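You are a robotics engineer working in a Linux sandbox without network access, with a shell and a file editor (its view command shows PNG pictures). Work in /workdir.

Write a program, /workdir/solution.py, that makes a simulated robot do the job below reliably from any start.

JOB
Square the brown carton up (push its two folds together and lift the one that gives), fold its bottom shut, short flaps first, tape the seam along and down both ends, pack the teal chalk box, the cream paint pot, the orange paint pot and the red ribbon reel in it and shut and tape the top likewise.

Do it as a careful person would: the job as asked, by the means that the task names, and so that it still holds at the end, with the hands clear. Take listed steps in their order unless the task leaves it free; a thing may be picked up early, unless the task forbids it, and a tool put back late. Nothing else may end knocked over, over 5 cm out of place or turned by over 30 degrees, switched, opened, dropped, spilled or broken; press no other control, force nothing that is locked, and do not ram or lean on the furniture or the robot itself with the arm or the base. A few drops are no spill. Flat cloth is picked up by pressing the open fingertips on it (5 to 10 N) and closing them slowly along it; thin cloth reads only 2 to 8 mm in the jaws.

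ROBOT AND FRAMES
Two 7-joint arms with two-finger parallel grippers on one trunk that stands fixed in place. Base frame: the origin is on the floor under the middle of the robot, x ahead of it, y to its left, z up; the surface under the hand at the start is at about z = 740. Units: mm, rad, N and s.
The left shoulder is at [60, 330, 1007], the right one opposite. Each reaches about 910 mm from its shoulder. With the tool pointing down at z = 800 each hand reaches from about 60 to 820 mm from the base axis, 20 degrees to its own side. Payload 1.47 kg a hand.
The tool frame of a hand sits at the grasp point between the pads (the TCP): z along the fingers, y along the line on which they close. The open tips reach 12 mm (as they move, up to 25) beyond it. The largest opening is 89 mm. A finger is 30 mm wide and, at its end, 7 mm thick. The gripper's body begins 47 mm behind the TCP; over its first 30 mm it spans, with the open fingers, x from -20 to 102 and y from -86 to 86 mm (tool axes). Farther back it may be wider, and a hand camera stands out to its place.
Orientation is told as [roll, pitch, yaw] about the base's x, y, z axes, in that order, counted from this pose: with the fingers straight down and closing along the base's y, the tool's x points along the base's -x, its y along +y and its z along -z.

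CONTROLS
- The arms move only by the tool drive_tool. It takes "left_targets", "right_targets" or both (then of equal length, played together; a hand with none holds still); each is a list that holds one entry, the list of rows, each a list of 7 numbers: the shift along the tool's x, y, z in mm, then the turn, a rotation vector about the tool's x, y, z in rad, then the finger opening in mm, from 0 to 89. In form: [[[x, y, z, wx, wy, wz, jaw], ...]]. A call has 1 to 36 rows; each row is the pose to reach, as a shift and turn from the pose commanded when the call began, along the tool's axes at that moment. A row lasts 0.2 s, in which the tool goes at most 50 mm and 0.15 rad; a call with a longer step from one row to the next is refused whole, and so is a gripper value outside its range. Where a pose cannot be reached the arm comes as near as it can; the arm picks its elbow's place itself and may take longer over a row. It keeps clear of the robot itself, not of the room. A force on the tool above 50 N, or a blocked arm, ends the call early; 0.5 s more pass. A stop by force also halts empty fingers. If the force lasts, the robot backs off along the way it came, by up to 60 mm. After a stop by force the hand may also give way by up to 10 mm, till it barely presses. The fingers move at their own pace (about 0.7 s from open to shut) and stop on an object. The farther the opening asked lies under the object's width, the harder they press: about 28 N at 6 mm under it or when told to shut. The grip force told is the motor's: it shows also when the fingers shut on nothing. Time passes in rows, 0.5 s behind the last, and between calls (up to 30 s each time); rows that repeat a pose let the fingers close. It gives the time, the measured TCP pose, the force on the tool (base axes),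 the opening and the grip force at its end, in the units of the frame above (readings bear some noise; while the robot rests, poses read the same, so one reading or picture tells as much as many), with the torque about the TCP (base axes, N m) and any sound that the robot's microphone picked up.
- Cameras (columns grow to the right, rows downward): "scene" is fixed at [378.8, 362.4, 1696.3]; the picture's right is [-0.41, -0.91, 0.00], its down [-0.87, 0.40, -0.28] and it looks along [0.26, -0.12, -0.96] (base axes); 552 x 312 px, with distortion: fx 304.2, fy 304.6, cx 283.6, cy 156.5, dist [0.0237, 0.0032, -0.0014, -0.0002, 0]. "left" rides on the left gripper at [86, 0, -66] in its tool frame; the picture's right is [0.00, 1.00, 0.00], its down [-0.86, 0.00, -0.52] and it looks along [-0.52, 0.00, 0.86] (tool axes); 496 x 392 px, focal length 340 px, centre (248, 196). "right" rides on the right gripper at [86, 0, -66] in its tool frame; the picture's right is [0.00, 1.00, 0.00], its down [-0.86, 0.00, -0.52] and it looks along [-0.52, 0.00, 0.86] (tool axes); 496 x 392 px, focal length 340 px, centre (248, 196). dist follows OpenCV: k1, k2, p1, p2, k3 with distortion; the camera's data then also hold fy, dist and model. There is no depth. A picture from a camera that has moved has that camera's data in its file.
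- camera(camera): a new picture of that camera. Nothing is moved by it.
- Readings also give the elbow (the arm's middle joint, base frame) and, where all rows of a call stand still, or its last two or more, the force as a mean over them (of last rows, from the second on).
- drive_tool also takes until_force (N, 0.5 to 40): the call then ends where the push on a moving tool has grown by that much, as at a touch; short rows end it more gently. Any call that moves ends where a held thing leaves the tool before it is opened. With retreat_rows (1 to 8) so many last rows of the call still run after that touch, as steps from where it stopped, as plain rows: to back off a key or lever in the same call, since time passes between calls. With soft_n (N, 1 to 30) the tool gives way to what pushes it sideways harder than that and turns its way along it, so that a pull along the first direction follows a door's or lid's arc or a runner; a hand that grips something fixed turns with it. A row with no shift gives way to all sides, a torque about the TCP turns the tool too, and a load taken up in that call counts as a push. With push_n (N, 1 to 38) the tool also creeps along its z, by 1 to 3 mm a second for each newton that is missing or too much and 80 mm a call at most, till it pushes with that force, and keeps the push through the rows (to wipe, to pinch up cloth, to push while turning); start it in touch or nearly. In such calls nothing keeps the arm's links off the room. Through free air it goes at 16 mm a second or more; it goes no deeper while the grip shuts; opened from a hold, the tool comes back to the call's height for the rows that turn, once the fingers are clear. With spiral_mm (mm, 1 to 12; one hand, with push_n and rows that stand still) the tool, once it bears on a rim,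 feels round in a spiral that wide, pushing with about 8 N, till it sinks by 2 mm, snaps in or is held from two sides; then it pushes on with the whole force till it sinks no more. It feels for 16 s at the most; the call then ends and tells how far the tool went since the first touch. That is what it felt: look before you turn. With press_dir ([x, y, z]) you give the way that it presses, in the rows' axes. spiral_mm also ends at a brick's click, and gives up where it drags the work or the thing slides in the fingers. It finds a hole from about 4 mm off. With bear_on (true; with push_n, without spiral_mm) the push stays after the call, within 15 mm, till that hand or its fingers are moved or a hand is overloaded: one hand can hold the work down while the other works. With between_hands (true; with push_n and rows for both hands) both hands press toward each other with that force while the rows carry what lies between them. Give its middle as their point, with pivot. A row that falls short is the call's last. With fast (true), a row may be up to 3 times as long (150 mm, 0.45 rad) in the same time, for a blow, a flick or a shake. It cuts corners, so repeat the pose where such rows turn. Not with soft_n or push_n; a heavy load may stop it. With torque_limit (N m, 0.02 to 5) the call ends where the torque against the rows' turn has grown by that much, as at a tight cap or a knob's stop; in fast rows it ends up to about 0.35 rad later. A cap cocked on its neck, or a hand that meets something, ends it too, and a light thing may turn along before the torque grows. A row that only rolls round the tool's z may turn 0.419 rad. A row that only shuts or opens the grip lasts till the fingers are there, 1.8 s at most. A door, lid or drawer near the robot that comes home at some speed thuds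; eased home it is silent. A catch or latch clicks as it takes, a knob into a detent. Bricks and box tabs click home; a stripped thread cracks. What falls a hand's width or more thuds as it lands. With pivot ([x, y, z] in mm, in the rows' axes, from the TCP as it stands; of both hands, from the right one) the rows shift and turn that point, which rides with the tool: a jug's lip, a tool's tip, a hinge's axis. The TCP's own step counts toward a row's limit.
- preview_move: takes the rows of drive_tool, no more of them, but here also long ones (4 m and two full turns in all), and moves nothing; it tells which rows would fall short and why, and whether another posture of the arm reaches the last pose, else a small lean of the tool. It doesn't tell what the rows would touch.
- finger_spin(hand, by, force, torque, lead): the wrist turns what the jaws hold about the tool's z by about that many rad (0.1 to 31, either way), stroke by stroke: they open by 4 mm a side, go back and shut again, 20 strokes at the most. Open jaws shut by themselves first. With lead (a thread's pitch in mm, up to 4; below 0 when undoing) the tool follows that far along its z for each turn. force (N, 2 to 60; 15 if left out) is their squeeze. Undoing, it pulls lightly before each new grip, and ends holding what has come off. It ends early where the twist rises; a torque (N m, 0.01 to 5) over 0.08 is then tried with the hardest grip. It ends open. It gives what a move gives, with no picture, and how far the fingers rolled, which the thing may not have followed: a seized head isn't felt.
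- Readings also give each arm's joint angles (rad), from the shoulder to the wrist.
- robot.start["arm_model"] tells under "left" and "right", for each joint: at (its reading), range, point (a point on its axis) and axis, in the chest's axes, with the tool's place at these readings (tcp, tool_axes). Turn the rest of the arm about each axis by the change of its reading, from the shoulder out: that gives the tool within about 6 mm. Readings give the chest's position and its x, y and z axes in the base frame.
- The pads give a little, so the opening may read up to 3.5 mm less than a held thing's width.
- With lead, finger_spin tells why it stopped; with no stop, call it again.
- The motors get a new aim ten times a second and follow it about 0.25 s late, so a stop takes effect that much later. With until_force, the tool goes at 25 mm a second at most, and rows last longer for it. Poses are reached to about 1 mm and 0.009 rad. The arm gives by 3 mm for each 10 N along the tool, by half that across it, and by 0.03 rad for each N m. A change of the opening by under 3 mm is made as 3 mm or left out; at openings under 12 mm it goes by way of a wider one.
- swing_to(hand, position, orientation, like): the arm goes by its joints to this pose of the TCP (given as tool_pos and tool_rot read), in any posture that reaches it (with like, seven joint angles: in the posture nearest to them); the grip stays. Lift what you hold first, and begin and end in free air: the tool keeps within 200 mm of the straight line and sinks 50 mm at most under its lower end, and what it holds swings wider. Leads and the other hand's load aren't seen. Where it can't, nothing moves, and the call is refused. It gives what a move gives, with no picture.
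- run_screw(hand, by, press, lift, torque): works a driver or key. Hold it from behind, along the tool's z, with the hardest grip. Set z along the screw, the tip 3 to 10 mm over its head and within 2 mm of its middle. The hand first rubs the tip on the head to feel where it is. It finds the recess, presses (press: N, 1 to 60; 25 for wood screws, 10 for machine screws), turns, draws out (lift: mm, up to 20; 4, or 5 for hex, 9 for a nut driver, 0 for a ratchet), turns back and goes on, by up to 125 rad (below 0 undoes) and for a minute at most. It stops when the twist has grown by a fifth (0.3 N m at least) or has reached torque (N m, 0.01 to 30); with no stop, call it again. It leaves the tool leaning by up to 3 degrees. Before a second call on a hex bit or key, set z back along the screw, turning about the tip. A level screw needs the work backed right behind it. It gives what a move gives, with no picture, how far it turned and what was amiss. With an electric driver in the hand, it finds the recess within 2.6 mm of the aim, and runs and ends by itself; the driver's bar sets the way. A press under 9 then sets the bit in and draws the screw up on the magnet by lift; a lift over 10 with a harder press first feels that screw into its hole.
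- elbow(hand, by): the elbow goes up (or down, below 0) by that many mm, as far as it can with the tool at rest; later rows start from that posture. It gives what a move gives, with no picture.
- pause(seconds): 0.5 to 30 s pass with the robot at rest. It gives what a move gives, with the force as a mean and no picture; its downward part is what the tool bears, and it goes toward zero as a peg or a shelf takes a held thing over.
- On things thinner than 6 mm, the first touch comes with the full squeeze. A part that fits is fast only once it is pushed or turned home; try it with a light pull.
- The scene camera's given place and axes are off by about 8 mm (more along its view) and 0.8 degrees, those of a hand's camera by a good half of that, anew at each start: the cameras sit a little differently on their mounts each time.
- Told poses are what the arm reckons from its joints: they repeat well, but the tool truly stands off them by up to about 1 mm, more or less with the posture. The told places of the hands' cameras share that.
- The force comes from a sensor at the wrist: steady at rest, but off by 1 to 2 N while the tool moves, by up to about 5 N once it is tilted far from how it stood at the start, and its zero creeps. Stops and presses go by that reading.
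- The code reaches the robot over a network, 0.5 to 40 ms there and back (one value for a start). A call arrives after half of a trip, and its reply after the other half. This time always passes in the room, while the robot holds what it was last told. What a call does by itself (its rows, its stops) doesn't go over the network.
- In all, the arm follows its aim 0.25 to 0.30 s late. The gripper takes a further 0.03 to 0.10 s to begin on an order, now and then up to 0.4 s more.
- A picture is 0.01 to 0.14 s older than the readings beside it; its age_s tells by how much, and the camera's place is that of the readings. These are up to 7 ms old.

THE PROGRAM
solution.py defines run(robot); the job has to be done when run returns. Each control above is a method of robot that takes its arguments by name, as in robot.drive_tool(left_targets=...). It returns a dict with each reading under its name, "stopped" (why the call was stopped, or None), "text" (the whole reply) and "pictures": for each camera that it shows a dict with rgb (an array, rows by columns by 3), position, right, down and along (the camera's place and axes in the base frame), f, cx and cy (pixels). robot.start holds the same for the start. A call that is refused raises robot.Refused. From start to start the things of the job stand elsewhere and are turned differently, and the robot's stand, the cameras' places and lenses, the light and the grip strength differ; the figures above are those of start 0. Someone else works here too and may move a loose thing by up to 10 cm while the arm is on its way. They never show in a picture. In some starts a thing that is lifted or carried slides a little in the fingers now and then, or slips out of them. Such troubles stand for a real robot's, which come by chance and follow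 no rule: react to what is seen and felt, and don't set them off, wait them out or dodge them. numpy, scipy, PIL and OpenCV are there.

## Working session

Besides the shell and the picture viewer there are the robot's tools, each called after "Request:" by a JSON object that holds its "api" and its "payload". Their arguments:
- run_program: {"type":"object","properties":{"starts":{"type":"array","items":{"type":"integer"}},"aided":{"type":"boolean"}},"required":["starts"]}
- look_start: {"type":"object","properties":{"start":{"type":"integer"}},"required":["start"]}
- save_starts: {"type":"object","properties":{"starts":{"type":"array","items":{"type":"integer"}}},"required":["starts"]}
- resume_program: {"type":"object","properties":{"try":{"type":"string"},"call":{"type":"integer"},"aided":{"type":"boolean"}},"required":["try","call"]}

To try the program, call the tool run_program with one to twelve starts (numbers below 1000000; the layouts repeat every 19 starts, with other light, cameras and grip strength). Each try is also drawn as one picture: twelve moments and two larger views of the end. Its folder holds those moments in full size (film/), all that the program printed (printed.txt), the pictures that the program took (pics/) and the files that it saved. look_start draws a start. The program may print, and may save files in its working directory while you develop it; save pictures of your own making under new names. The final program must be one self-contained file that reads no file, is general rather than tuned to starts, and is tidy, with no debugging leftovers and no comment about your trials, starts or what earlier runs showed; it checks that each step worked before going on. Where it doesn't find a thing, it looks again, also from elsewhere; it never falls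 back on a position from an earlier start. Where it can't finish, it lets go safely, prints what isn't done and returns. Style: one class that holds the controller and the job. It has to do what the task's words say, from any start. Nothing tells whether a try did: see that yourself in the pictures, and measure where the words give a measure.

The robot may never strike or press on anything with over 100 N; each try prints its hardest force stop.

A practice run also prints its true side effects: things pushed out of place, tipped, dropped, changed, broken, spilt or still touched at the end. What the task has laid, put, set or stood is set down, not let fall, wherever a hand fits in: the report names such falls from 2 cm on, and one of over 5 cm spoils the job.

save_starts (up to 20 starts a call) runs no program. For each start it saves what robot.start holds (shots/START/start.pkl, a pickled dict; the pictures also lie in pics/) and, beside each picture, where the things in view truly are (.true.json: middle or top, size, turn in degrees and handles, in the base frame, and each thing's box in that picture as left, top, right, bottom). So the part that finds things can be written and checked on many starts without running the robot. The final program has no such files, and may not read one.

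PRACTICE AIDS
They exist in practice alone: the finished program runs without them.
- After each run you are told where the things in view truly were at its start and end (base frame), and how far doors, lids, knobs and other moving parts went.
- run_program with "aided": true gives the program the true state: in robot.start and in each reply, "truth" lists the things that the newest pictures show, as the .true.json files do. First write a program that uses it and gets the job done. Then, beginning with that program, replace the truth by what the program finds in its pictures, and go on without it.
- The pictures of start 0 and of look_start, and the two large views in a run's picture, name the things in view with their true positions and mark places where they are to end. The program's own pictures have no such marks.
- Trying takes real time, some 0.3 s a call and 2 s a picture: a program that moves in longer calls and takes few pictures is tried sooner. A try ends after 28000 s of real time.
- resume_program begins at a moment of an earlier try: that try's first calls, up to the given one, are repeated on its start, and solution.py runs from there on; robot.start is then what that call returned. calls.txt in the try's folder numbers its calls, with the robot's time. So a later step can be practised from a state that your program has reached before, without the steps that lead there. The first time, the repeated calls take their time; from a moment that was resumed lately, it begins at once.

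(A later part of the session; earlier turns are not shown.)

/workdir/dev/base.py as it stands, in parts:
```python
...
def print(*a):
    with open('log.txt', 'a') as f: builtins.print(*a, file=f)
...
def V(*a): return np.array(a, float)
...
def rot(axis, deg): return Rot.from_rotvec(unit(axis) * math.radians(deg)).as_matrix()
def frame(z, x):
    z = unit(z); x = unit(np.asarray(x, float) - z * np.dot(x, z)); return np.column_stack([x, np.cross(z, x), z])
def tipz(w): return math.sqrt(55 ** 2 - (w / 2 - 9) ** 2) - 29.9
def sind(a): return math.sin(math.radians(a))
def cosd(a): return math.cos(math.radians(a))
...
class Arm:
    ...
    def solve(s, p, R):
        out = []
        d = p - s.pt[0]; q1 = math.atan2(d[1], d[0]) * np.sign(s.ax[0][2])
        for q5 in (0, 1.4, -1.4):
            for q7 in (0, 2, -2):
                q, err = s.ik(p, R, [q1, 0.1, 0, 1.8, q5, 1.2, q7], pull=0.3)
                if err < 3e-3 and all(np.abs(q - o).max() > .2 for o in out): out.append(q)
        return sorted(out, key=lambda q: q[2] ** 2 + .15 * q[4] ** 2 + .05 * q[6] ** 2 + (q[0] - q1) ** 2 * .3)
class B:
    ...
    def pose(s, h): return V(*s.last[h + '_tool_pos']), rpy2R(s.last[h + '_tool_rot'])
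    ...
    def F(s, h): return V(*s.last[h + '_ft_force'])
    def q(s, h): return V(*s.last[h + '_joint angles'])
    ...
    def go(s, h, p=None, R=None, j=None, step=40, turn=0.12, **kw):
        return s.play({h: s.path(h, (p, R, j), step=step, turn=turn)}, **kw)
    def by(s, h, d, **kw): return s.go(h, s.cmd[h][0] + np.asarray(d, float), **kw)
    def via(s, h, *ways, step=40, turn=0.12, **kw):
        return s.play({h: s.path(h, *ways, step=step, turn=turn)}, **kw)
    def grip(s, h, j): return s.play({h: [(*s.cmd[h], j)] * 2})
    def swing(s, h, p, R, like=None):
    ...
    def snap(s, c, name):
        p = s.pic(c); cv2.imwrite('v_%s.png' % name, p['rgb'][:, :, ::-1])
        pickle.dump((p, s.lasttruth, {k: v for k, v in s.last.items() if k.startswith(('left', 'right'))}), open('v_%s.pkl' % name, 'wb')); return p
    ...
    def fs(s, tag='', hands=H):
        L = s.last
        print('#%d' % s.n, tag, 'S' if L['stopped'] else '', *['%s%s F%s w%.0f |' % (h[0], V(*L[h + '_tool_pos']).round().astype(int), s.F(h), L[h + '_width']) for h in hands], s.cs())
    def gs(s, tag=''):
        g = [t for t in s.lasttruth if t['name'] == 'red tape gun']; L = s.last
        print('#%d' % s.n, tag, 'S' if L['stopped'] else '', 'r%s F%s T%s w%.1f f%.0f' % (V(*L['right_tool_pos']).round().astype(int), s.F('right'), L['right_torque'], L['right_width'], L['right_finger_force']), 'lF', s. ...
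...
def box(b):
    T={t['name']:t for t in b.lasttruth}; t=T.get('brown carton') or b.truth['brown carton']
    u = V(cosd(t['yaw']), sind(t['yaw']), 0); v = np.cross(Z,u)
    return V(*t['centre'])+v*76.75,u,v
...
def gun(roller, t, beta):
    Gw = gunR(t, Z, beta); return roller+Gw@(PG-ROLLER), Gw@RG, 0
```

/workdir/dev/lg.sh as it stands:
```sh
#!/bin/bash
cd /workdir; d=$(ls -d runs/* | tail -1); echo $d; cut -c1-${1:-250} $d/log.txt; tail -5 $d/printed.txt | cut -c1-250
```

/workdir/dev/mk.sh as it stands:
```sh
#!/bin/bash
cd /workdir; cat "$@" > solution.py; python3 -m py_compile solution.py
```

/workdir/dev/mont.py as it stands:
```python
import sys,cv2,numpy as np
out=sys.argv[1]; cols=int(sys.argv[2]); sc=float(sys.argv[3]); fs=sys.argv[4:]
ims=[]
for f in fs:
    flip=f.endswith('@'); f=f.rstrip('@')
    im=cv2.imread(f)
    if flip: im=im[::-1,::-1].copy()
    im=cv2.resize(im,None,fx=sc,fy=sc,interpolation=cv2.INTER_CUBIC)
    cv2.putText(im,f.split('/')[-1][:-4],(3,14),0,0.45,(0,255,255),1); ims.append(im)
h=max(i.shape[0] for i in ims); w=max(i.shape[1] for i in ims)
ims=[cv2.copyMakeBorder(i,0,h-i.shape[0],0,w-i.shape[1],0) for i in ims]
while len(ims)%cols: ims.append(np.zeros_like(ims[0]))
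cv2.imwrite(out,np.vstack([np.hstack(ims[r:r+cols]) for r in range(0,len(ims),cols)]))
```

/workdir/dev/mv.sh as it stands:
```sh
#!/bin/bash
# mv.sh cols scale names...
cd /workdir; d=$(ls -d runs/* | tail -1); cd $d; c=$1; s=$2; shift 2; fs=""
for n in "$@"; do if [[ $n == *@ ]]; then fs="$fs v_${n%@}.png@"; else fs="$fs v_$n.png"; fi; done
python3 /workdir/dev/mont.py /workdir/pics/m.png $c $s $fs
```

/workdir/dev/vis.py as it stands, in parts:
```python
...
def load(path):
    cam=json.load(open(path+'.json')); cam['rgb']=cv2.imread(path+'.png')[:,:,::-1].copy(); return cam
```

View /workdir/pics/m.png

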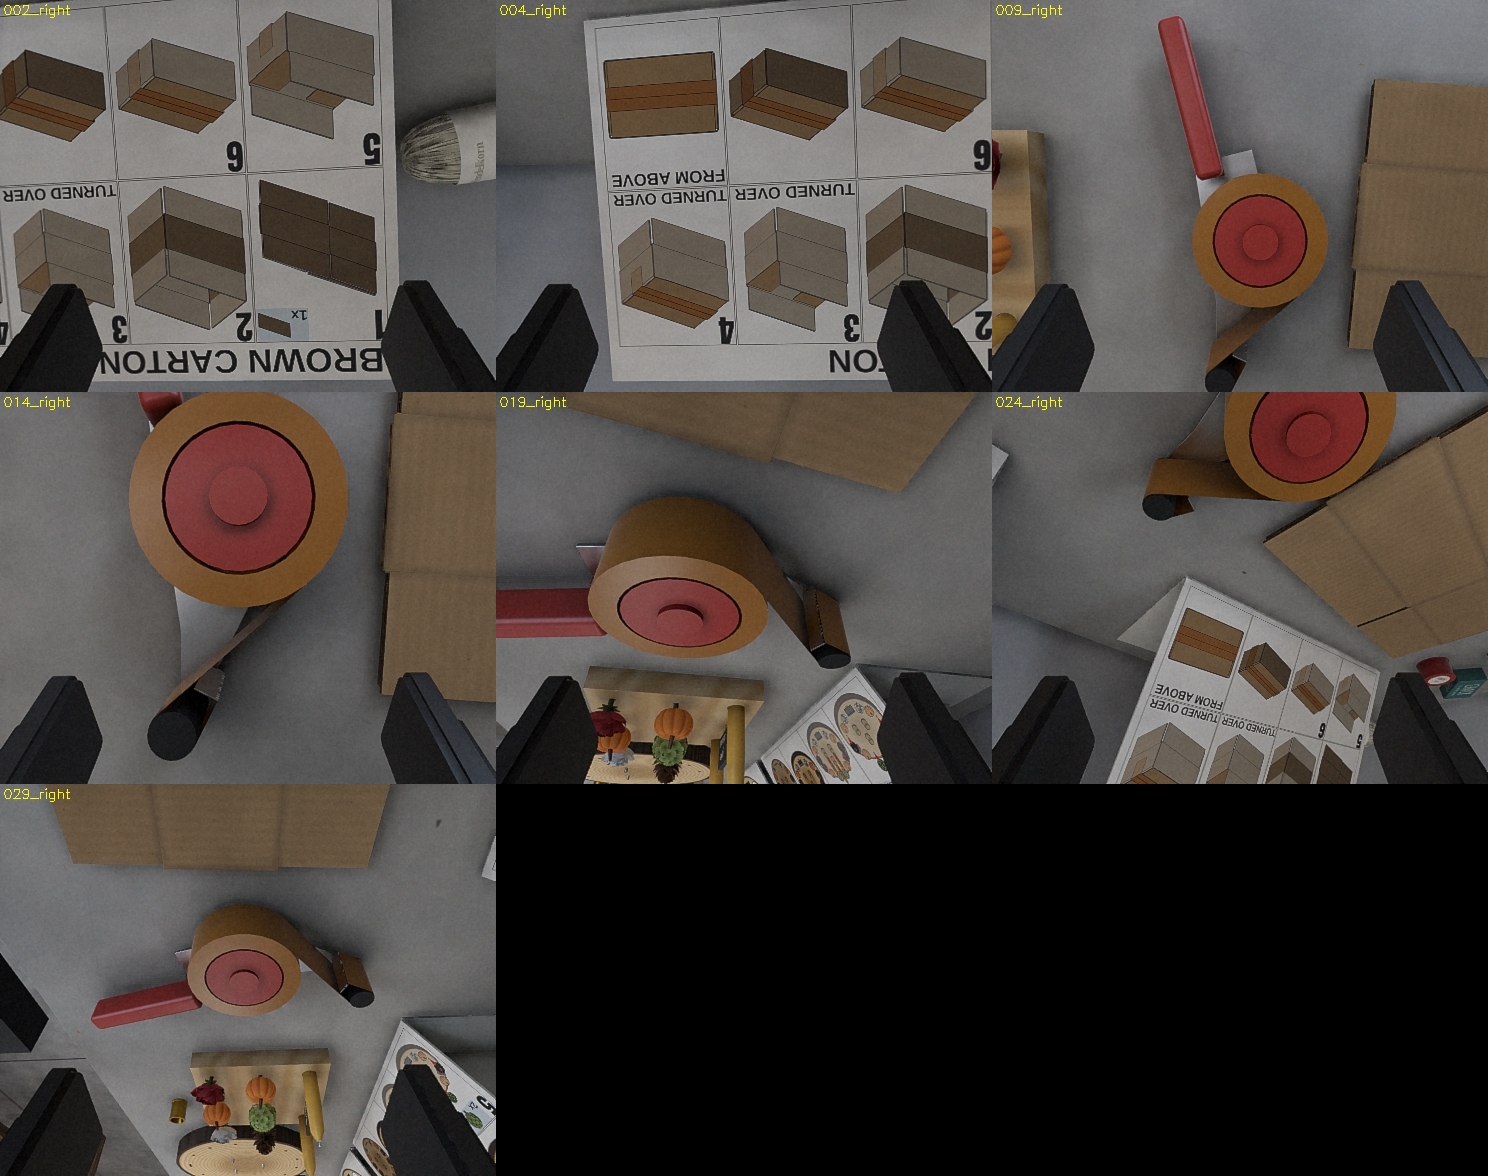

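```bash
cd /workdir
cat > dev/e13.py <<'E'
PG=V(-35.5,-20,-1); RG=frame(-Z,X)
def run(robot):
    b = B(robot); b.snap('scene','0')
    c,u,v=box(b); t=-u
    g = b.truth['red tape gun']; G = rot(Z, g['yaw']); p = V(*g['centre'])+G@PG
    b.by('right',V(0,-150,0)); b.swing('right', p+V(0,0,150)-G@X*8, G@RG); b.go('right', p+V(0,0,60)-G@X*8, j=40); b.snap('right','r0'); b.go('right', p-G@X*8, step=15, until_force=6); b.gs('down')
    b.go('right', p+G@X*4, step=2, j=30); b.gs('butt'); b.snap('right','r1')
    b.grip('right',0); b.gs('grip')
    b.by('right',V(0,0,30),step=5); b.gs('up30');b.by('right',V(0,0,260),step=20); b.gs('up'); b.snap('right','r2')
    top=c+Z*51.5
    RL=frame(-Z*cosd(25)+u*sind(25),u)
    def P(al,rho=58,dz=0):
        w=2*(75-rho*sind(al)+3.5*cosd(al)); h=rho*cosd(al)+3.5*sind(al)-3.5
        return top-u*80+Z*(h+dz)-RL@V(-15,0,tipz(w)),RL,w
    a=P(40,dz=40); b.go('left',a[0],a[1],89); b.go('left',P(40)[0],j=89,step=10)
    b.via('left',*[P(al) for al in range(42,91,4)],step=4)
    b.by('left',-Z*8,step=2); b.fs('hold',['left'])
    c,u,v=box(b); t=-u; top=c+Z*51.5
    s=top+u*(113.5+12+12)-Z*52
    print([q.round(2).tolist() for q in b.arm['right'].solve(*gun(s+Z*120,t,95)[:2])],b.q('right').round(2).tolist())
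    b.go('right',*gun(s+Z*120-v*120,t,95),turn=.1); b.go('right',*gun(s+Z*120,t,95),step=20); b.gs('over');print(b.q('right').round(2).tolist())
    b.snap('scene','b'); b.snap('left','l'); b.snap('right','r')
E
dev/mk.sh dev/base.py dev/e13.py
```

```text
(no output)
```

Request:
{"api": "resume_program", "payload": {"try": "022_start1", "call": 101, "aided": true}}

```text
start 1: the program ran to its end; ended at 212 s after 21 calls; force stops 0; side effects: kit carton back bottom is still touched; kit carton front bottom is still touched; tape gun is still touched; picture: runs/024_start1/film.png
truly, at the start (base frame, mm): brown carton middle [499.0, 70.0, 742.0], turned -95.0 degrees; teal chalk box middle [579.0, 355.0, 752.0], turned 55.0 degrees; brown carton inside top [457.0, 73.0, 819.0], turned -95.0 degrees; cream paint pot middle [490.0, 285.0, 767.0], turned 79.0 degrees; orange paint pot middle [388.0, 333.0, 767.0], turned 154.0 degrees; red ribbon reel middle [592.0, 251.0, 755.0], turned 109.0 degrees; brown carton back wall middle [487.0, -80.0, 751.0], turned to 178.0 degrees (shut 90.0, open 0.0); brown carton back bottom flap middle [401.0, -73.0, 751.0], turned to 0.0 degrees (shut 90.0, open 0.0); brown carton back top flap middle [573.0, -87.0, 751.0], turned to 0.0 degrees (shut 90.0, open 0.0); brown carton front bottom flap middle [413.0, 76.0, 742.0], turned to -0.0 degrees (shut 90.0, open 0.0); brown carton left wall middle [502.0, 105.0, 748.0], turned to 2.0 degrees (shut 90.0, open 0.0); brown carton left bottom flap middle [420.0, 111.0, 748.0], turned to 0.0 degrees (shut 90.0, open 0.0); brown carton front top flap middle [585.0, 63.0, 742.0], turned to -0.0 degrees (shut 90.0, open 0.0); red tape gun middle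 [459.0, -300.0, 769.0], turned 14.0 degrees; brown carton left top flap middle [584.0, 98.0, 748.0], turned to 0.0 degrees (shut 90.0, open 0.0); carton leaflet middle [784.0, 4.0, 873.0], turned -85.0 degrees
truly, at the end (base frame, mm): brown carton middle [459.0, -18.0, 864.0], turned -22.0 degrees; teal chalk box middle [579.0, 355.0, 752.0], turned 55.0 degrees; brown carton inside top [488.0, 53.0, 906.0], turned -22.0 degrees; cream paint pot middle [490.0, 285.0, 767.0], turned 79.0 degrees; orange paint pot middle [388.0, 333.0, 767.0], turned 154.0 degrees; red ribbon reel middle [592.0, 251.0, 755.0], turned 109.0 degrees; brown carton left bottom flap middle [420.0, 81.0, 908.0], turned to 89.7 degrees (shut 90.0, open 0.0); red tape gun middle [679.0, 3.0, 1103.0], turned 77.0 degrees; brown carton left wall middle [384.0, 95.0, 864.0], turned to 89.9 degrees (shut 90.0, open 0.0); brown carton front bottom flap middle [473.0, 18.0, 912.0], turned to 90.0 degrees (shut 90.0, open 0.0); brown carton back bottom flap middle [502.0, 89.0, 912.0], turned to 90.0 degrees (shut 90.0, open 0.0); brown carton back wall middle [517.0, 125.0, 864.0], turned to 90.1 degrees (shut 90.0, open 0.0); brown carton right bottom flap middle [556.0, 26.0, 908.0], turned to 89.7 degrees (shut 90.0, open 0.0); brown carton left top flap middle [384.0, 95.0, 782.0], turned to 0.0 degrees (shut 90.0, open 0.0); brown carton front top flap middle [459.0, -18.0, 778.0], turned to 0.1 degrees (shut 90.0, open 0.0); carton leaflet middle [784.0, 4.0, 873.0], turned -85.0 degrees
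truly, parts that move: brown carton back wall turns from 90 (shut) to 0 (open) degrees: 178 at the start, 90 to 178 on the way, 90.1 at the end; brown carton back bottom flap turns from 90 (shut) to 0 (open) degrees: 0 at the start, 0 to 90 on the way, 90 at the end; brown carton back top flap turns from 90 (shut) to 0 (open) degrees: 0 at the start, 0 to 1.2 on the way, 0.3 at the end; brown carton front bottom flap turns from 90 (shut) to 0 (open) degrees: -0 at the start, -0 to 90 on the way, 90 at the end; brown carton left wall turns from 90 (shut) to 0 (open) degrees: 2 at the start, 2 to 90 on the way, 89.9 at the end; brown carton left bottom flap turns from 90 (shut) to 0 (open) degrees: 0 at the start, 0 to 89.7 on the way, 89.7 at the end; brown carton front top flap turns from 90 (shut) to 0 (open) degrees: -0 at the start, -1 to 0.1 on the way, 0.1 at the end; brown carton left top flap turns from 90 (shut) to 0 (open) degrees: 0 at the start, 0 to 0 on the way, 0 at the end
```

```bash
cd /workdir; dev/lg.sh; dev/mv.sh 3 1 r0 r1 r2 b l r
```

```text
runs/024_start1
#6 down  r[ 414 -331  768] F[-0.2 -0.2 -0.1] T[0.04, -0.02, 0.01] w40.0 f0 lF [ 0.3 -0.3 -0.1] ([455.0, -306.0, 769.0], 7.0, 0, [[364.0, -334.0, 769.0]])
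#7 butt  r[ 426 -330  769] F[-2.2 -0.4  3.1] T[0.09, -0.02, 0.03] w30.0 f0 lF [ 0.4 -0.2 -0.3] ([465.0, -307.0, 769.0], 8.0, 0, [[375.0, -337.0, 769.0]])
#9 grip  r[ 427 -330  769] F[-0.7 -0.6  3.2] T[-0.07, 0.01, 0.04] w22.0 f20 lF [ 0.2 -0.4 -0.4] ([466.0, -307.0, 769.0], 8.0, 0, [[376.0, -337.0, 769.0]])
#10 up30  r[ 426 -330  798] F[-0.4 -0.1 -3.8] T[-0.1, 0.15, 0.0] w22.0 f20 lF [ 0.3 -0.3  0.2] ([469.0, -307.0, 791.0], 7.0, 9, [[379.0, -336.0, 806.0]])
#11 up  r[ 425 -329 1058] F[-0.2  0.1 -5. ] T[-0.13, 0.23, 0.01] w22.0 f20 lF [ 0.4 -0.5 -0.1] ([471.0, -306.0, 1027.0], 7.0, 40, [[402.0, -332.0, 1087.0]])
#16 hold  l[418  82 942] F[ 0.8 -0.4  8.3] w35 | C[459 -18 864] y-22 t90 bB=89.9 fB=89.9 lB=89.7 lW=89.9 rB=89.7
[[0.17, 0.7, -0.09, 1.31, -1.3, -1.16, -1.96], [0.21, 0.23, 0.04, 1.8, 1.88, 1.01, 1.1]] [0.01, -0.38, -0.0, 2.16, -0.0, 1.37, -0.12]
#18 over  r[ 659  -15 1157] F[ 0.8 -0.9 -4.5] T[-0.04, 0.11, 0.17] w22.0 f21 lF [ 0.9 -0.5  8.5] ([679.0, 2.0, 1103.0], 77.0, 119, [[653.0, -36.0, 1186.0]])
[0.15, 0.23, 0.1, 1.8, 1.87, 1.0, 1.1]
```

View /workdir/pics/m.png

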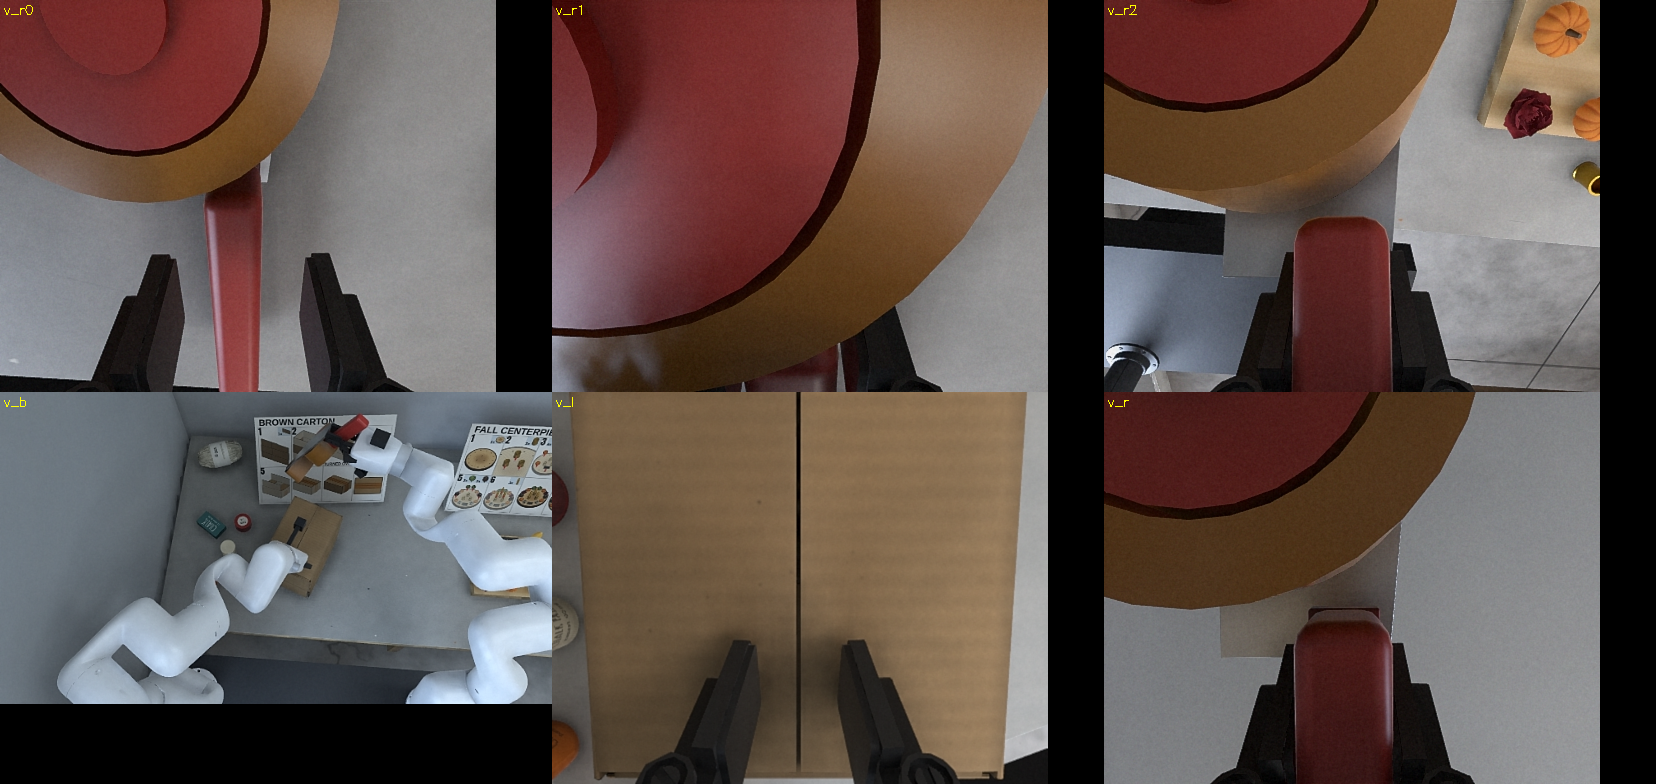

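```bash
cd /workdir
cat > /tmp/t.py <<'E'
exec(open('dev/base.py').read()); print=builtins.print
import json
for s in range(19):
    T={t['name']:t for t in json.load(open(f'shots/{s}/pics/000_scene.true.json'))['things']}
    st=pickle.load(open(f'shots/{s}/start.pkl','rb'))
    g=T.get('red tape gun'); c=T['brown carton']; l=T.get('carton leaflet')
    if not g: print(s,'no gun'); continue
    A=Arm(st['arm_model']['right']); G=rot(Z,g['yaw']); p=V(*g['centre'])+G@V(-60,-20,1)
    R=G@frame(V(sind(46),0,-cosd(46)),X)
    qs=A.solve(p,R)
    print(s,g['centre'][:2],g['yaw'],'C',c['centre'][:2],c['yaw'],'L',l and (l['centre'][:2],l['yaw']),[q.round(1).tolist() for q in qs[:2]])
E
python3 /tmp/t.py
```

```text
0 [603.0, -267.0] 34.0 C [608.0, 136.0] -73.0 L None [[-0.4, 0.6, 0.0, 2.3, -1.1, -0.7, 0.2], [-0.1, 0.4, 0.0, 2.3, 2.0, 0.5, -2.6]]
1 [459.0, -300.0] 14.0 C [499.0, 70.0] -95.0 L ([784.0, 4.0], -85.0) [[-0.3, 0.5, -0.0, 3.0, -0.5, -1.2, -0.2], [-0.1, -0.0, 0.0, 2.9, 2.7, 0.5, -3.0]]
2 [497.0, -228.0] 13.0 C [534.0, 191.0] -115.0 L None [[0.1, 0.5, -0.0, 2.9, -0.1, -1.1, -0.0]]Traceback (most recent call last):
  File "/tmp/t.py", line 6, in <module>
    g=T.get('red tape gun'); c=T['brown carton']; l=T.get('carton leaflet')
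                               ~^^^^^^^^^^^^^^^^
KeyError: 'brown carton'
```

```bash
cd /workdir; cat > /tmp/t.py <<'E'
exec(open('dev/base.py').read()); print=builtins.print
import json,glob
for s in range(19):
    T={}
    for f in glob.glob(f'shots/{s}/pics/*.true.json'): T.update({t['name']:t for t in json.load(open(f))['things']})
    st=pickle.load(open(f'shots/{s}/start.pkl','rb'))
    g=T.get('red tape gun'); c=T.get('brown carton'); l=T.get('carton leaflet')
    if not g: print(s,'no gun'); continue
    A=Arm(st['arm_model']['right']); G=rot(Z,g['yaw']); p=V(*g['centre'])+G@V(-60,-20,1)
    R=G@frame(V(sind(46),0,-cosd(46)),X)
    qs=A.solve(p,R)
    print(s,g['centre'][:2],g['yaw'],'C',c and (c['centre'][:2],c['yaw']),'L',l and (l['centre'][:2],l['yaw']),[q.round(1).tolist() for q in qs[:1]])
E
python3 /tmp/t.py
```

```text
0 [603.0, -267.0] 34.0 C ([608.0, 136.0], -73.0) L None [[-0.4, 0.6, 0.0, 2.3, -1.1, -0.7, 0.2]]
1 [459.0, -300.0] 14.0 C ([499.0, 70.0], -95.0) L ([784.0, 4.0], -85.0) [[-0.3, 0.5, -0.0, 3.0, -0.5, -1.2, -0.2]]
2 [497.0, -228.0] 13.0 C ([534.0, 191.0], -115.0) L None [[0.1, 0.5, -0.0, 2.9, -0.1, -1.1, -0.0]]
3 [519.0, -296.0] 10.0 C None L ([824.0, 25.0], -90.0) [[-0.2, 0.5, 0.0, 2.9, -0.3, -1.0, -0.1]]
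4 [536.0, -307.0] 0.0 C None L ([845.0, 18.0], -97.0) [[0.0, 0.5, -0.0, 2.9, 0.0, -1.0, 0.0]]
5 [582.0, -225.0] 19.0 C ([512.0, 180.0], -85.0) L None [[-0.0, 0.5, 0.0, 2.7, -0.3, -0.8, -0.0]]
6 [581.0, -146.0] 7.0 C ([580.0, 205.0], -93.0) L None [[0.5, 0.5, -0.0, 2.6, 0.4, -0.8, 0.0]]
7 no gun
8 [700.0, -286.0] 2.0 C ([588.0, 56.0], -110.0) L None [[0.0, 0.6, -0.0, 2.3, 0.0, -0.6, -0.0]]
9 [582.0, -243.0] 8.0 C ([517.0, 126.0], -73.0) L None [[0.1, 0.5, 0.0, 2.7, -0.0, -0.9, -0.0]]
10 [619.0, -222.0] 1.0 C ([479.0, 128.0], -97.0) L ([808.0, 72.0], -89.0) [[0.3, 0.6, -0.0, 2.6, 0.3, -0.8, 0.0]]
11 [669.0, -246.0] 10.0 C ([635.0, 150.0], -90.0) L None [[0.0, 0.6, 0.0, 2.4, -0.1, -0.7, 0.0]]
12 [501.0, -317.0] 23.0 C ([499.0, 85.0], -103.0) L ([815.0, -18.0], -87.0) [[-0.6, 0.5, 0.0, 2.8, -0.8, -0.9, -0.2]]
13 [449.0, -345.0] 4.0 C ([403.0, 96.0], -93.0) L ([766.0, -31.0], -90.0) [[-0.3, 0.6, -0.0, 3.1, -0.3, -1.3, -0.2]]
14 [482.0, -296.0] 31.0 C ([396.0, 70.0], -58.0) L None [[-0.6, 0.5, 0.0, 2.8, -1.0, -0.9, -0.2]]
15 no gun
16 [519.0, -246.0] 10.0 C ([485.0, 150.0], -90.0) L ([824.0, 75.0], -90.0) [[0.1, 0.5, 0.0, 2.9, -0.1, -1.1, -0.0]]
17 [619.0, -274.0] 17.0 C ([622.0, 97.0], -91.0) L None [[-0.2, 0.6, 0.1, 2.5, -0.5, -0.8, -0.0]]
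18 [487.0, -146.0] 12.0 C ([508.0, 186.0], -85.0) L None [[0.6, 0.5, -0.0, 2.9, 0.3, -1.0, 0.1]]
```

```bash
cd /workdir; cat >> dev/base.py <<'E'
def inhand(b):
    global PG,RG
    g=[t for t in b.lasttruth if t['name']=='red tape gun'][0]; p,R=b.pose('right')
    c=R.T@(V(*g['centre'])-p); h=R.T@(V(*g['handles'][0])-p); d=c-h
    ga=math.degrees(math.atan2(d[2],d[0])); RG=frame(V(sind(ga),0,-cosd(ga)),X)
    PG=(-RG@c+V(-93.8,-17,0)-RG@h)/2
    return 'gamma %.1f PG %s'%(ga,PG)
def holdflaps(b):
    c,u,v=box(b); top=c+Z*51.5
    RL=frame(-Z*cosd(25)+u*sind(25),u)
    def P(al,rho=58,dz=0):
        w=2*(75-rho*sind(al)+3.5*cosd(al)); h=rho*cosd(al)+3.5*sind(al)-3.5
        return top-u*80+Z*(h+dz)-RL@V(-15,0,tipz(w)),RL,w
    a=P(40,dz=40); b.go('left',a[0],a[1],89); b.go('left',P(40)[0],j=89,step=10)
    b.via('left',*[P(al) for al in range(42,91,4)],step=4)
    b.by('left',-Z*9,step=2); b.fs('hold',['left'])
E
cat > dev/e14.py <<'E'
def run(robot):
    b = B(robot); b.snap('scene','0')
    c,u,v=box(b); t=-u
    g = b.truth['red tape gun']; G = rot(Z, g['yaw']); o=V(*g['centre']); P0=V(-62,-17,1); p = o+G@P0
    R=G@frame(V(sind(20),0,-cosd(20)),X)
    b.by('right',V(0,-150,0)); b.swing('right', p+V(0,0,150), R); b.go('right', p+V(0,0,60), j=45); b.snap('right','r0'); b.go('right', p, step=15, until_force=6); b.gs('down'); print(b.q('right').round(2).tolist())
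    b.grip('right',20); b.gs('grip'); print(inhand(b))
    nose=o+G@V(150,-17,-29)
    for a in (5,10,20,30,38):
        b.go('right',nose+rot(G@Y,a)@(p-nose),step=6); b.gs(a); print(inhand(b))
    b.grip('right',0); b.snap('right','r1')
    b.by('right',V(0,0,200),step=20); b.gs('up'); print(inhand(b)); b.snap('right','r2')
    holdflaps(b)
    c,u,v=box(b); t=-u; top=c+Z*51.5
    s=top+u*(113.5+12+12)-Z*52
    print([q.round(2).tolist() for q in b.arm['right'].solve(*gun(s+Z*120,t,95)[:2])],b.q('right').round(2).tolist())
    b.go('right',*gun(s+Z*120-v*120,t,95),turn=.1); b.go('right',*gun(s+Z*120,t,95),step=20); b.gs('over');print(b.q('right').round(2).tolist()); print(inhand(b))
    b.snap('scene','b'); b.snap('left','l'); b.snap('right','r')
E
dev/mk.sh dev/base.py dev/e14.py
```

```text
(no output)
```

Request:
{"api": "resume_program", "payload": {"try": "022_start1", "call": 101, "aided": true}}

```text
start 1: the program ran to its end; ended at 218 s after 25 calls; force stops 0; side effects: kit carton back bottom is still touched; kit carton front bottom is still touched; tape gun is still touched; picture: runs/025_start1/film.png
truly, at the start (base frame, mm): brown carton middle [499.0, 70.0, 742.0], turned -95.0 degrees; teal chalk box middle [579.0, 355.0, 752.0], turned 55.0 degrees; brown carton inside top [457.0, 73.0, 819.0], turned -95.0 degrees; cream paint pot middle [490.0, 285.0, 767.0], turned 79.0 degrees; orange paint pot middle [388.0, 333.0, 767.0], turned 154.0 degrees; red ribbon reel middle [592.0, 251.0, 755.0], turned 109.0 degrees; brown carton back wall middle [487.0, -80.0, 751.0], turned to 178.0 degrees (shut 90.0, open 0.0); brown carton back bottom flap middle [401.0, -73.0, 751.0], turned to 0.0 degrees (shut 90.0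, open 0.0); brown carton back top flap middle [573.0, -87.0, 751.0], turned to 0.0 degrees (shut 90.0, open 0.0); brown carton front bottom flap middle [413.0, 76.0, 742.0], turned to -0.0 degrees (shut 90.0, open 0.0); brown carton left wall middle [502.0, 105.0, 748.0], turned to 2.0 degrees (shut 90.0, open 0.0); brown carton left bottom flap middle [420.0, 111.0, 748.0], turned to 0.0 degrees (shut 90.0, open 0.0); brown carton front top flap middle [585.0, 63.0, 742.0], turned to -0.0 degrees (shut 90.0, open 0.0); red tape gun middle [459.0, -300.0, 769.0], turned 14.0 degrees; brown carton left top flap middle [584.0, 98.0, 748.0], turned to 0.0 degrees (shut 90.0, open 0.0); carton leaflet middle [784.0, 4.0, 873.0], turned -85.0 degrees
truly, at the end (base frame, mm): brown carton middle [459.0, -18.0, 864.0], turned -22.0 degrees; teal chalk box middle [579.0, 355.0, 752.0], turned 55.0 degrees; brown carton inside top [488.0, 54.0, 906.0], turned -22.0 degrees; cream paint pot middle [490.0, 285.0, 767.0], turned 79.0 degrees; orange paint pot middle [388.0, 333.0, 767.0], turned 154.0 degrees; red ribbon reel middle [592.0, 251.0, 755.0], turned 109.0 degrees; brown carton left bottom flap middle [420.0, 81.0, 908.0], turned to 90.0 degrees (shut 90.0, open 0.0); brown carton left wall middle [384.0, 96.0, 864.0], turned to 89.9 degrees (shut 90.0, open 0.0); brown carton front bottom flap middle [474.0, 18.0, 912.0], turned to 90.3 degrees (shut 90.0, open 0.0); brown carton back bottom flap middle [503.0, 89.0, 912.0], turned to 90.3 degrees (shut 90.0, open 0.0); red tape gun middle [674.0, -22.0, 1121.0], turned 158.0 degrees; brown carton back wall middle [517.0, 125.0, 864.0], turned to 90.1 degrees (shut 90.0, open 0.0); brown carton right bottom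 flap middle [556.0, 26.0, 908.0], turned to 90.0 degrees (shut 90.0, open 0.0); brown carton left top flap middle [384.0, 96.0, 782.0], turned to 0.0 degrees (shut 90.0, open 0.0); brown carton front top flap middle [459.0, -18.0, 778.0], turned to 0.1 degrees (shut 90.0, open 0.0); carton leaflet middle [784.0, 4.0, 873.0], turned -85.0 degrees
truly, parts that move: brown carton back wall turns from 90 (shut) to 0 (open) degrees: 178 at the start, 90 to 178 on the way, 90.1 at the end; brown carton back bottom flap turns from 90 (shut) to 0 (open) degrees: 0 at the start, 0 to 90.3 on the way, 90.3 at the end; brown carton back top flap turns from 90 (shut) to 0 (open) degrees: 0 at the start, 0 to 1.2 on the way, 0.4 at the end; brown carton front bottom flap turns from 90 (shut) to 0 (open) degrees: -0 at the start, -0 to 90.3 on the way, 90.3 at the end; brown carton left wall turns from 90 (shut) to 0 (open) degrees: 2 at the start, 2 to 90 on the way, 89.9 at the end; brown carton left bottom flap turns from 90 (shut) to 0 (open) degrees: 0 at the start, 0 to 90 on the way, 90 at the end; brown carton front top flap turns from 90 (shut) to 0 (open) degrees: -0 at the start, -1 to 0.1 on the way, 0.1 at the end; brown carton left top flap turns from 90 (shut) to 0 (open) degrees: 0 at the start, 0 to 0 on the way, 0 at the end
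```

```bash
cd /workdir; dev/lg.sh; dev/mv.sh 3 0.8 r0 r1 r2 b l r
```

```text
runs/025_start1
#6 down  r[ 396 -330  770] F[-0.5 -0.3 -0.1] T[0.05, -0.06, 0.02] w45.2 f0 lF [ 0.2 -0.5 -0.2] ([455.0, -306.0, 769.0], 7.0, 0, [[364.0, -334.0, 769.0]])
[1.18, -0.06, -1.24, 2.99, -0.06, -0.17, -0.13]
#7 grip  r[ 395 -330  770] F[ 0.6 -0.8  0.4] T[0.13, 0.01, -0.02] w22.0 f6 lF [ 0.2 -0.4  0. ] ([454.0, -306.0, 769.0], 7.0, 0, [[363.0, -334.0, 769.0]])
gamma 20.0 PG [-61.6 -17.3   1.2]
#8 5  r[ 399 -330  788] F[ 0.4 -0.1 -2.8] T[-0.12, 0.19, 0.0] w22.0 f6 lF [ 0.2 -0.4 -0.2] ([459.0, -305.0, 782.0], 7.0, 5, [[369.0, -334.0, 790.0]])
gamma 24.6 PG [-62.8 -17.6   0.8]
#9 10  r[ 404 -330  807] F[-0.5 -0.1 -2.7] T[-0.1, 0.06, -0.01] w22.0 f6 lF [ 0.2 -0.5 -0.2] ([464.0, -305.0, 795.0], 7.0, 11, [[376.0, -334.0, 812.0]])
gamma 30.7 PG [-64.1 -16.9   0. ]
#10 20  r[ 418 -328  841] F[-0.2 -0.2 -2.4] T[-0.1, 0.09, 0.02] w22.0 f6 lF [ 0.3 -0.5 -0.3] ([479.0, -302.0, 819.0], 7.0, 21, [[394.0, -331.0, 853.0]])
gamma 41.3 PG [-66.6 -17.5  -2.4]
#11 30  r[ 438 -325  872] F[ 0.6 -0.3 -4.2] T[-0.08, 0.34, 0.0] w22.0 f6 lF [ 0.4 -0.4 -0.2] ([498.0, -301.0, 846.0], 7.0, 25, [[416.0, -328.0, 885.0]])
gamma 44.6 PG [-67.4 -16.9  -2.7]
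#12 38  r[ 458 -323  894] F[-0.2 -0.4 -4.2] T[-0.06, 0.31, 0.02] w22.0 f6 lF [ 0.1 -0.5 -0.4] ([518.0, -298.0, 869.0], 7.0, 25, [[436.0, -325.0, 908.0]])
gamma 44.7 PG [-67.3 -17.3  -3.3]
#15 up  r[ 458 -323 1094] F[ 0.1  0.2 -4.6] T[-0.15, 0.33, 0.0] w22.0 f20 lF [ 0.3 -0.2 -0.2] ([518.0, -299.0, 1068.0], 7.0, 25, [[436.0, -326.0, 1108.0]])
gamma 45.0 PG [-67.9 -17.   -3.5]
#20 hold  l[418  82 942] F[-2.1  0.2 11.1] w33 | C[459 -18 864] y-22 t90 bB=90.1 fB=90.1 lB=89.8 lW=89.9 rB=89.8
[[0.26, 0.4, 0.05, 1.16, 0.67, 1.17, 2.15]] [-0.01, -0.55, 0.0, 2.3, 0.05, 1.05, -0.14]
#22 over  r[ 665  -15 1190] F[ 0.3 -0.4 -3.8] T[0.03, 0.09, 0.04] w22.0 f19 lF [-1.2  0.6 10.5] ([675.0, -22.0, 1121.0], 158.0, 90, [[666.0, -19.0, 1216.0]])
[0.17, 0.4, 0.18, 1.17, 0.61, 1.14, 2.17]
gamma 45.1 PG [-67.3 -17.5  -3. ]
```

View /workdir/pics/m.png

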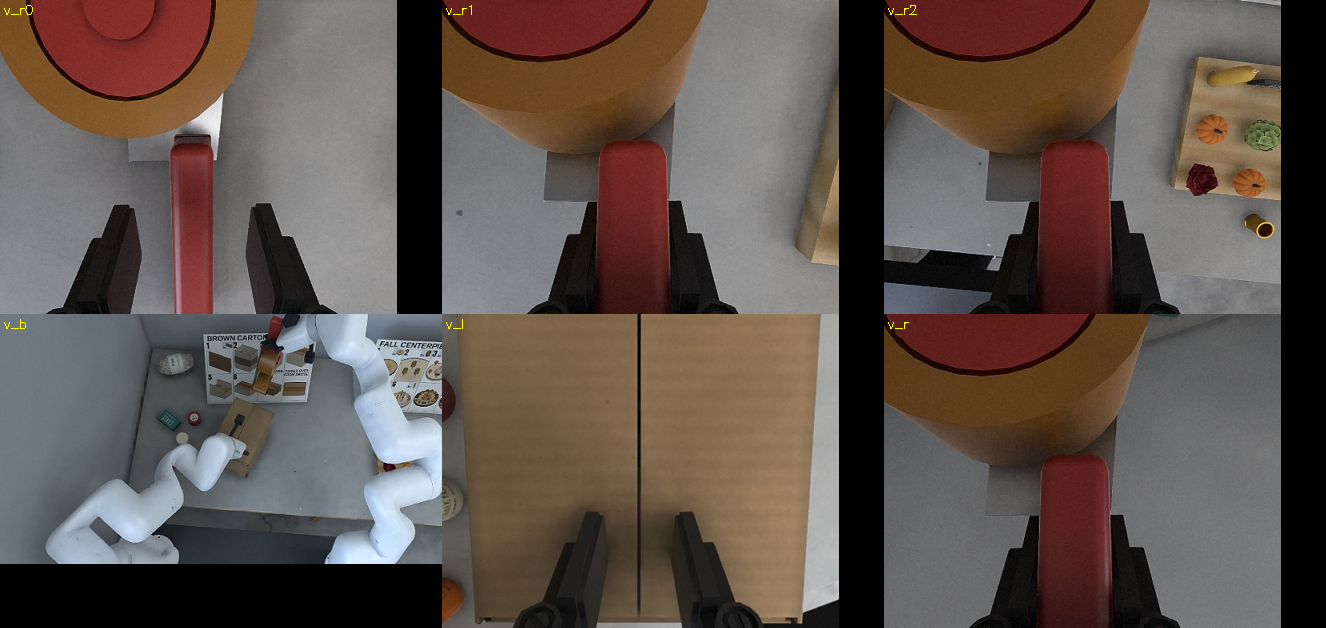

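```bash
cd /workdir
tail -2 runs/025_start1/calls.txt | cut -c1-200
cat > dev/e15.py <<'E'
def run(robot):
    b = B(robot); b.jaw['left']=33; b.snap('scene','0'); print(inhand(b))
    c,u,v=box(b); t=-u; top=c+Z*51.5; E=top+u*113.5
    def W(h,d,be=95): return gun(E-Z*h+u*(12-d),t,be)
    b.go('right',*W(50,-10),step=15); b.gs('beside')
    b.go('right',*W(50,10),step=2,until_force=2); b.gs('touch'); print((b.pose('right')[0]-W(50,0)[0])@u)
    for d in (3,6,9,12):
        b.go('right',*W(50,d),step=2); b.gs(d); b.fs('',[])
        if np.linalg.norm(b.F('right')[:2])>3: break
    for h in (40,25,10,0):
        b.go('right',*W(h,d),step=4); b.gs(h)
    b.snap('scene','a')
    def K(a,d,be): return gun(E+(u*cosd(a)+Z*sind(a))*(12-d),t,be)
    for a in (30,60,90):
        b.go('right',*K(a,d,95),step=3); b.gs(a)
    for x in (10,30,60):
        b.go('right',*gun(E-u*x+Z*(12-d),t,95),step=5); b.gs(x)
    b.snap('scene','b'); b.snap('left','l'); b.fs(); print([t['name'] for t in b.lasttruth])
E
dev/mk.sh dev/base.py dev/e15.py
```

```text
125 218.2 s camera
126 218.3 s camera
```

Request:
{"api": "resume_program", "payload": {"try": "025_start1", "call": 126, "aided": true}}

```text
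start 1: the program ran to its end; ended at 236 s after 18 calls; force stops 0; side effects: kit carton back bottom is still touched; kit carton front bottom is still touched; tape gun is still touched; picture: runs/026_start1/film.png
truly, at the start (base frame, mm): brown carton middle [499.0, 70.0, 742.0], turned -95.0 degrees; teal chalk box middle [579.0, 355.0, 752.0], turned 55.0 degrees; brown carton inside top [457.0, 73.0, 819.0], turned -95.0 degrees; cream paint pot middle [490.0, 285.0, 767.0], turned 79.0 degrees; orange paint pot middle [388.0, 333.0, 767.0], turned 154.0 degrees; red ribbon reel middle [592.0, 251.0, 755.0], turned 109.0 degrees; brown carton back wall middle [487.0, -80.0, 751.0], turned to 178.0 degrees (shut 90.0, open 0.0); brown carton back bottom flap middle [401.0, -73.0, 751.0], turned to 0.0 degrees (shut 90.0, open 0.0); brown carton back top flap middle [573.0, -87.0, 751.0], turned to 0.0 degrees (shut 90.0, open 0.0); brown carton front bottom flap middle [413.0, 76.0, 742.0], turned to -0.0 degrees (shut 90.0, open 0.0); brown carton left wall middle [502.0, 105.0, 748.0], turned to 2.0 degrees (shut 90.0, open 0.0); brown carton left bottom flap middle [420.0, 111.0, 748.0], turned to 0.0 degrees (shut 90.0, open 0.0); brown carton front top flap middle [585.0, 63.0, 742.0], turned to -0.0 degrees (shut 90.0, open 0.0); red tape gun middle [459.0, -300.0, 769.0], turned 14.0 degrees; brown carton left top flap middle [584.0, 98.0, 748.0], turned to 0.0 degrees (shut 90.0, open 0.0); carton leaflet middle [784.0, 4.0, 873.0], turned -85.0 degrees
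truly, at the end (base frame, mm): brown carton middle [453.0, -14.0, 864.0], turned -22.0 degrees; teal chalk box middle [579.0, 355.0, 752.0], turned 55.0 degrees; brown carton inside top [481.0, 57.0, 906.0], turned -22.0 degrees; cream paint pot middle [490.0, 285.0, 767.0], turned 79.0 degrees; orange paint pot middle [388.0, 333.0, 767.0], turned 154.0 degrees; red ribbon reel middle [592.0, 251.0, 755.0], turned 109.0 degrees; brown carton left bottom flap middle [413.0, 84.0, 908.0], turned to 89.8 degrees (shut 90.0, open 0.0); brown carton front bottom flap middle [467.0, 21.0, 912.0], turned to 90.1 degrees (shut 90.0, open 0.0); brown carton back bottom flap middle [496.0, 93.0, 912.0], turned to 90.1 degrees (shut 90.0, open 0.0); brown carton left wall middle [378.0, 99.0, 864.0], turned to 89.7 degrees (shut 90.0, open 0.0); red tape gun middle [595.0, 9.0, 1060.0], turned 159.0 degrees; brown carton back wall middle [511.0, 128.0, 864.0], turned to 90.3 degrees (shut 90.0, open 0.0); brown carton right bottom flap middle [550.0, 30.0, 908.0], turned to 89.8 degrees (shut 90.0, open 0.0); brown carton left top flap middle [378.0, 99.0, 782.0], turned to 0.0 degrees (shut 90.0, open 0.0); brown carton front top flap middle [453.0, -14.0, 778.0], turned to -0.2 degrees (shut 90.0, open 0.0); carton leaflet middle [784.0, 4.0, 873.0], turned -85.0 degrees
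truly, parts that move: brown carton back wall turns from 90 (shut) to 0 (open) degrees: 178 at the start, 90 to 178 on the way, 90.3 at the end; brown carton back bottom flap turns from 90 (shut) to 0 (open) degrees: 0 at the start, 0 to 90.3 on the way, 90.1 at the end; brown carton back top flap turns from 90 (shut) to 0 (open) degrees: 0 at the start, 0 to 1.2 on the way, 0.7 at the end; brown carton front bottom flap turns from 90 (shut) to 0 (open) degrees: -0 at the start, -0 to 90.3 on the way, 90.1 at the end; brown carton left wall turns from 90 (shut) to 0 (open) degrees: 2 at the start, 2 to 90 on the way, 89.7 at the end; brown carton left bottom flap turns from 90 (shut) to 0 (open) degrees: 0 at the start, 0 to 90 on the way, 89.8 at the end; brown carton front top flap turns from 90 (shut) to 0 (open) degrees: -0 at the start, -1 to 0.1 on the way, -0.2 at the end; brown carton left top flap turns from 90 (shut) to 0 (open) degrees: 0 at the start, 0 to 0 on the way, 0 at the end
```

```bash
cd /workdir; dev/lg.sh 150; dev/mv.sh 3 1 a b l
```

```text
runs/026_start1
gamma 45.0 PG [-67.8 -16.9  -3.3]
#2 beside  r[ 663  -14 1070] F[-0.3 -0.8 -3.5] T[0.07, 0.04, -0.01] w22.0 f20 lF [-0.9  1.  10.6] ([671.0, -22.0, 1001.0], 164.0, 89, [[664.0, -18.0, 
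#3 touch S r[ 651  -10 1071] F[ 0.9 -0.8 -4.5] T[0.08, -0.12, 0.01] w22.0 f20 lF [-1.7  1.7  5.8] ([661.0, -18.0, 1003.0], 164.0, 90, [[653.0, -14.0, 
-2.34582435548946
#4 3  r[ 652  -10 1070] F[ 1.9 -1.2 -4.6] T[-0.07, -0.27, 0.04] w22.0 f20 lF [-1.8  1.3  5.5] ([662.0, -17.0, 1001.0], 159.0, 90, [[653.0, -14.0, 1096
#4   C[459 -18 864] y-22 t90 bB=87.9 fB=87.7 lB=89.6 lW=89.9 rB=89.6
#5 6  r[ 650  -10 1071] F[ 3.3 -1.7 -4.4] T[-0.12, -0.62, -0.01] w22.0 f20 lF [-2.   1.5  6.1] ([660.0, -17.0, 1002.0], 157.0, 90, [[650.0, -13.0, 109
#5   C[459 -18 864] y-22 t90 bB=87.8 fB=87.7 lB=89.5 lW=89.9 rB=89.6
#6 40  r[ 650   -9 1081] F[ 2.2 -2.6 -3.7] T[-0.13, -0.56, -0.05] w22.0 f20 lF [-2.   1.6  6.2] ([660.0, -17.0, 1012.0], 158.0, 90, [[650.0, -13.0, 11
#7 25  r[ 650  -10 1095] F[ 3.1 -1.5 -4.8] T[-0.14, -0.49, 0.02] w22.0 f20 lF [-1.9  1.3  6. ] ([660.0, -17.0, 1027.0], 158.0, 90, [[651.0, -13.0, 112
#8 10  r[ 650  -10 1110] F[ 3.2 -1.6 -5. ] T[-0.1, -0.47, 0.05] w22.0 f20 lF [-1.8  1.1  5.8] ([660.0, -18.0, 1042.0], 158.0, 90, [[651.0, -14.0, 1136
#9 0  r[ 650   -9 1121] F[ 2.6 -1.6 -2.1] T[0.05, -0.2, 0.06] w22.0 f20 lF [-2.   1.3  6.4] ([660.0, -16.0, 1052.0], 157.0, 90, [[651.0, -13.0, 1147.0
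#11 30  r[ 648   -8 1124] F[ 1.1 -1.2 -3.3] T[0.21, -0.07, 0.03] w22.0 f19 lF [-1.2  1.2  5.3] ([657.0, -15.0, 1055.0], 157.0, 90, [[649.0, -12.0, 115
#12 60  r[ 646   -8 1126] F[ 1.4 -1.4 -4. ] T[0.09, -0.08, 0.06] w22.0 f20 lF [-1.6  1.3  5.4] ([655.0, -15.0, 1057.0], 158.0, 90, [[647.0, -12.0, 115
#13 90  r[ 644   -7 1127] F[ 2.2 -1.7 -3.3] T[-0.09, -0.37, 0.01] w22.0 f19 lF [-2.1  1.4  6. ] ([654.0, -14.0, 1058.0], 158.0, 90, [[645.0, -11.0, 11
   >> heard rip
#14 10  r[ 637   -5 1131] F[ 5.3 -2.9 -1. ] T[-0.21, -0.89, 0.04] w22.4 f20 lF [-1.1  1.2  4.8] ([649.0, -13.0, 1062.0], 153.0, 90, [[637.0, -9.0, 115
   >> heard rip
#15 30  r[ 615    5 1130] F[ 1.  -0.8  2.4] T[0.2, 0.26, 0.04] w22.0 f20 lF [-0.1 -0.4  2.8] ([623.0, -2.0, 1061.0], 159.0, 90, [[617.0, 1.0, 1155.0]]
   >> heard rip
#16 60  r[ 587   16 1129] F[ 1.  -1.   2.6] T[0.17, 0.28, 0.05] w22.0 f19 lF [ 0.  -0.2  2.6] ([595.0, 9.0, 1060.0], 159.0, 90, [[589.0, 12.0, 1155.0]
#18   l[418  82 942] F[ 0.  -0.2  2.6] w34 | r[ 587   16 1129] F[ 1.  -1.   2.6] w22 | C[453 -14 864] y-22 t90 bB=90.1 fB=90.1 lB=89.8 lW=89.7 rB=89.8
['brown carton', 'teal chalk box', 'brown carton inside', 'cream paint pot', 'orange paint pot', 'red ribbon reel', 'brown carton left bottom flap', '
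```

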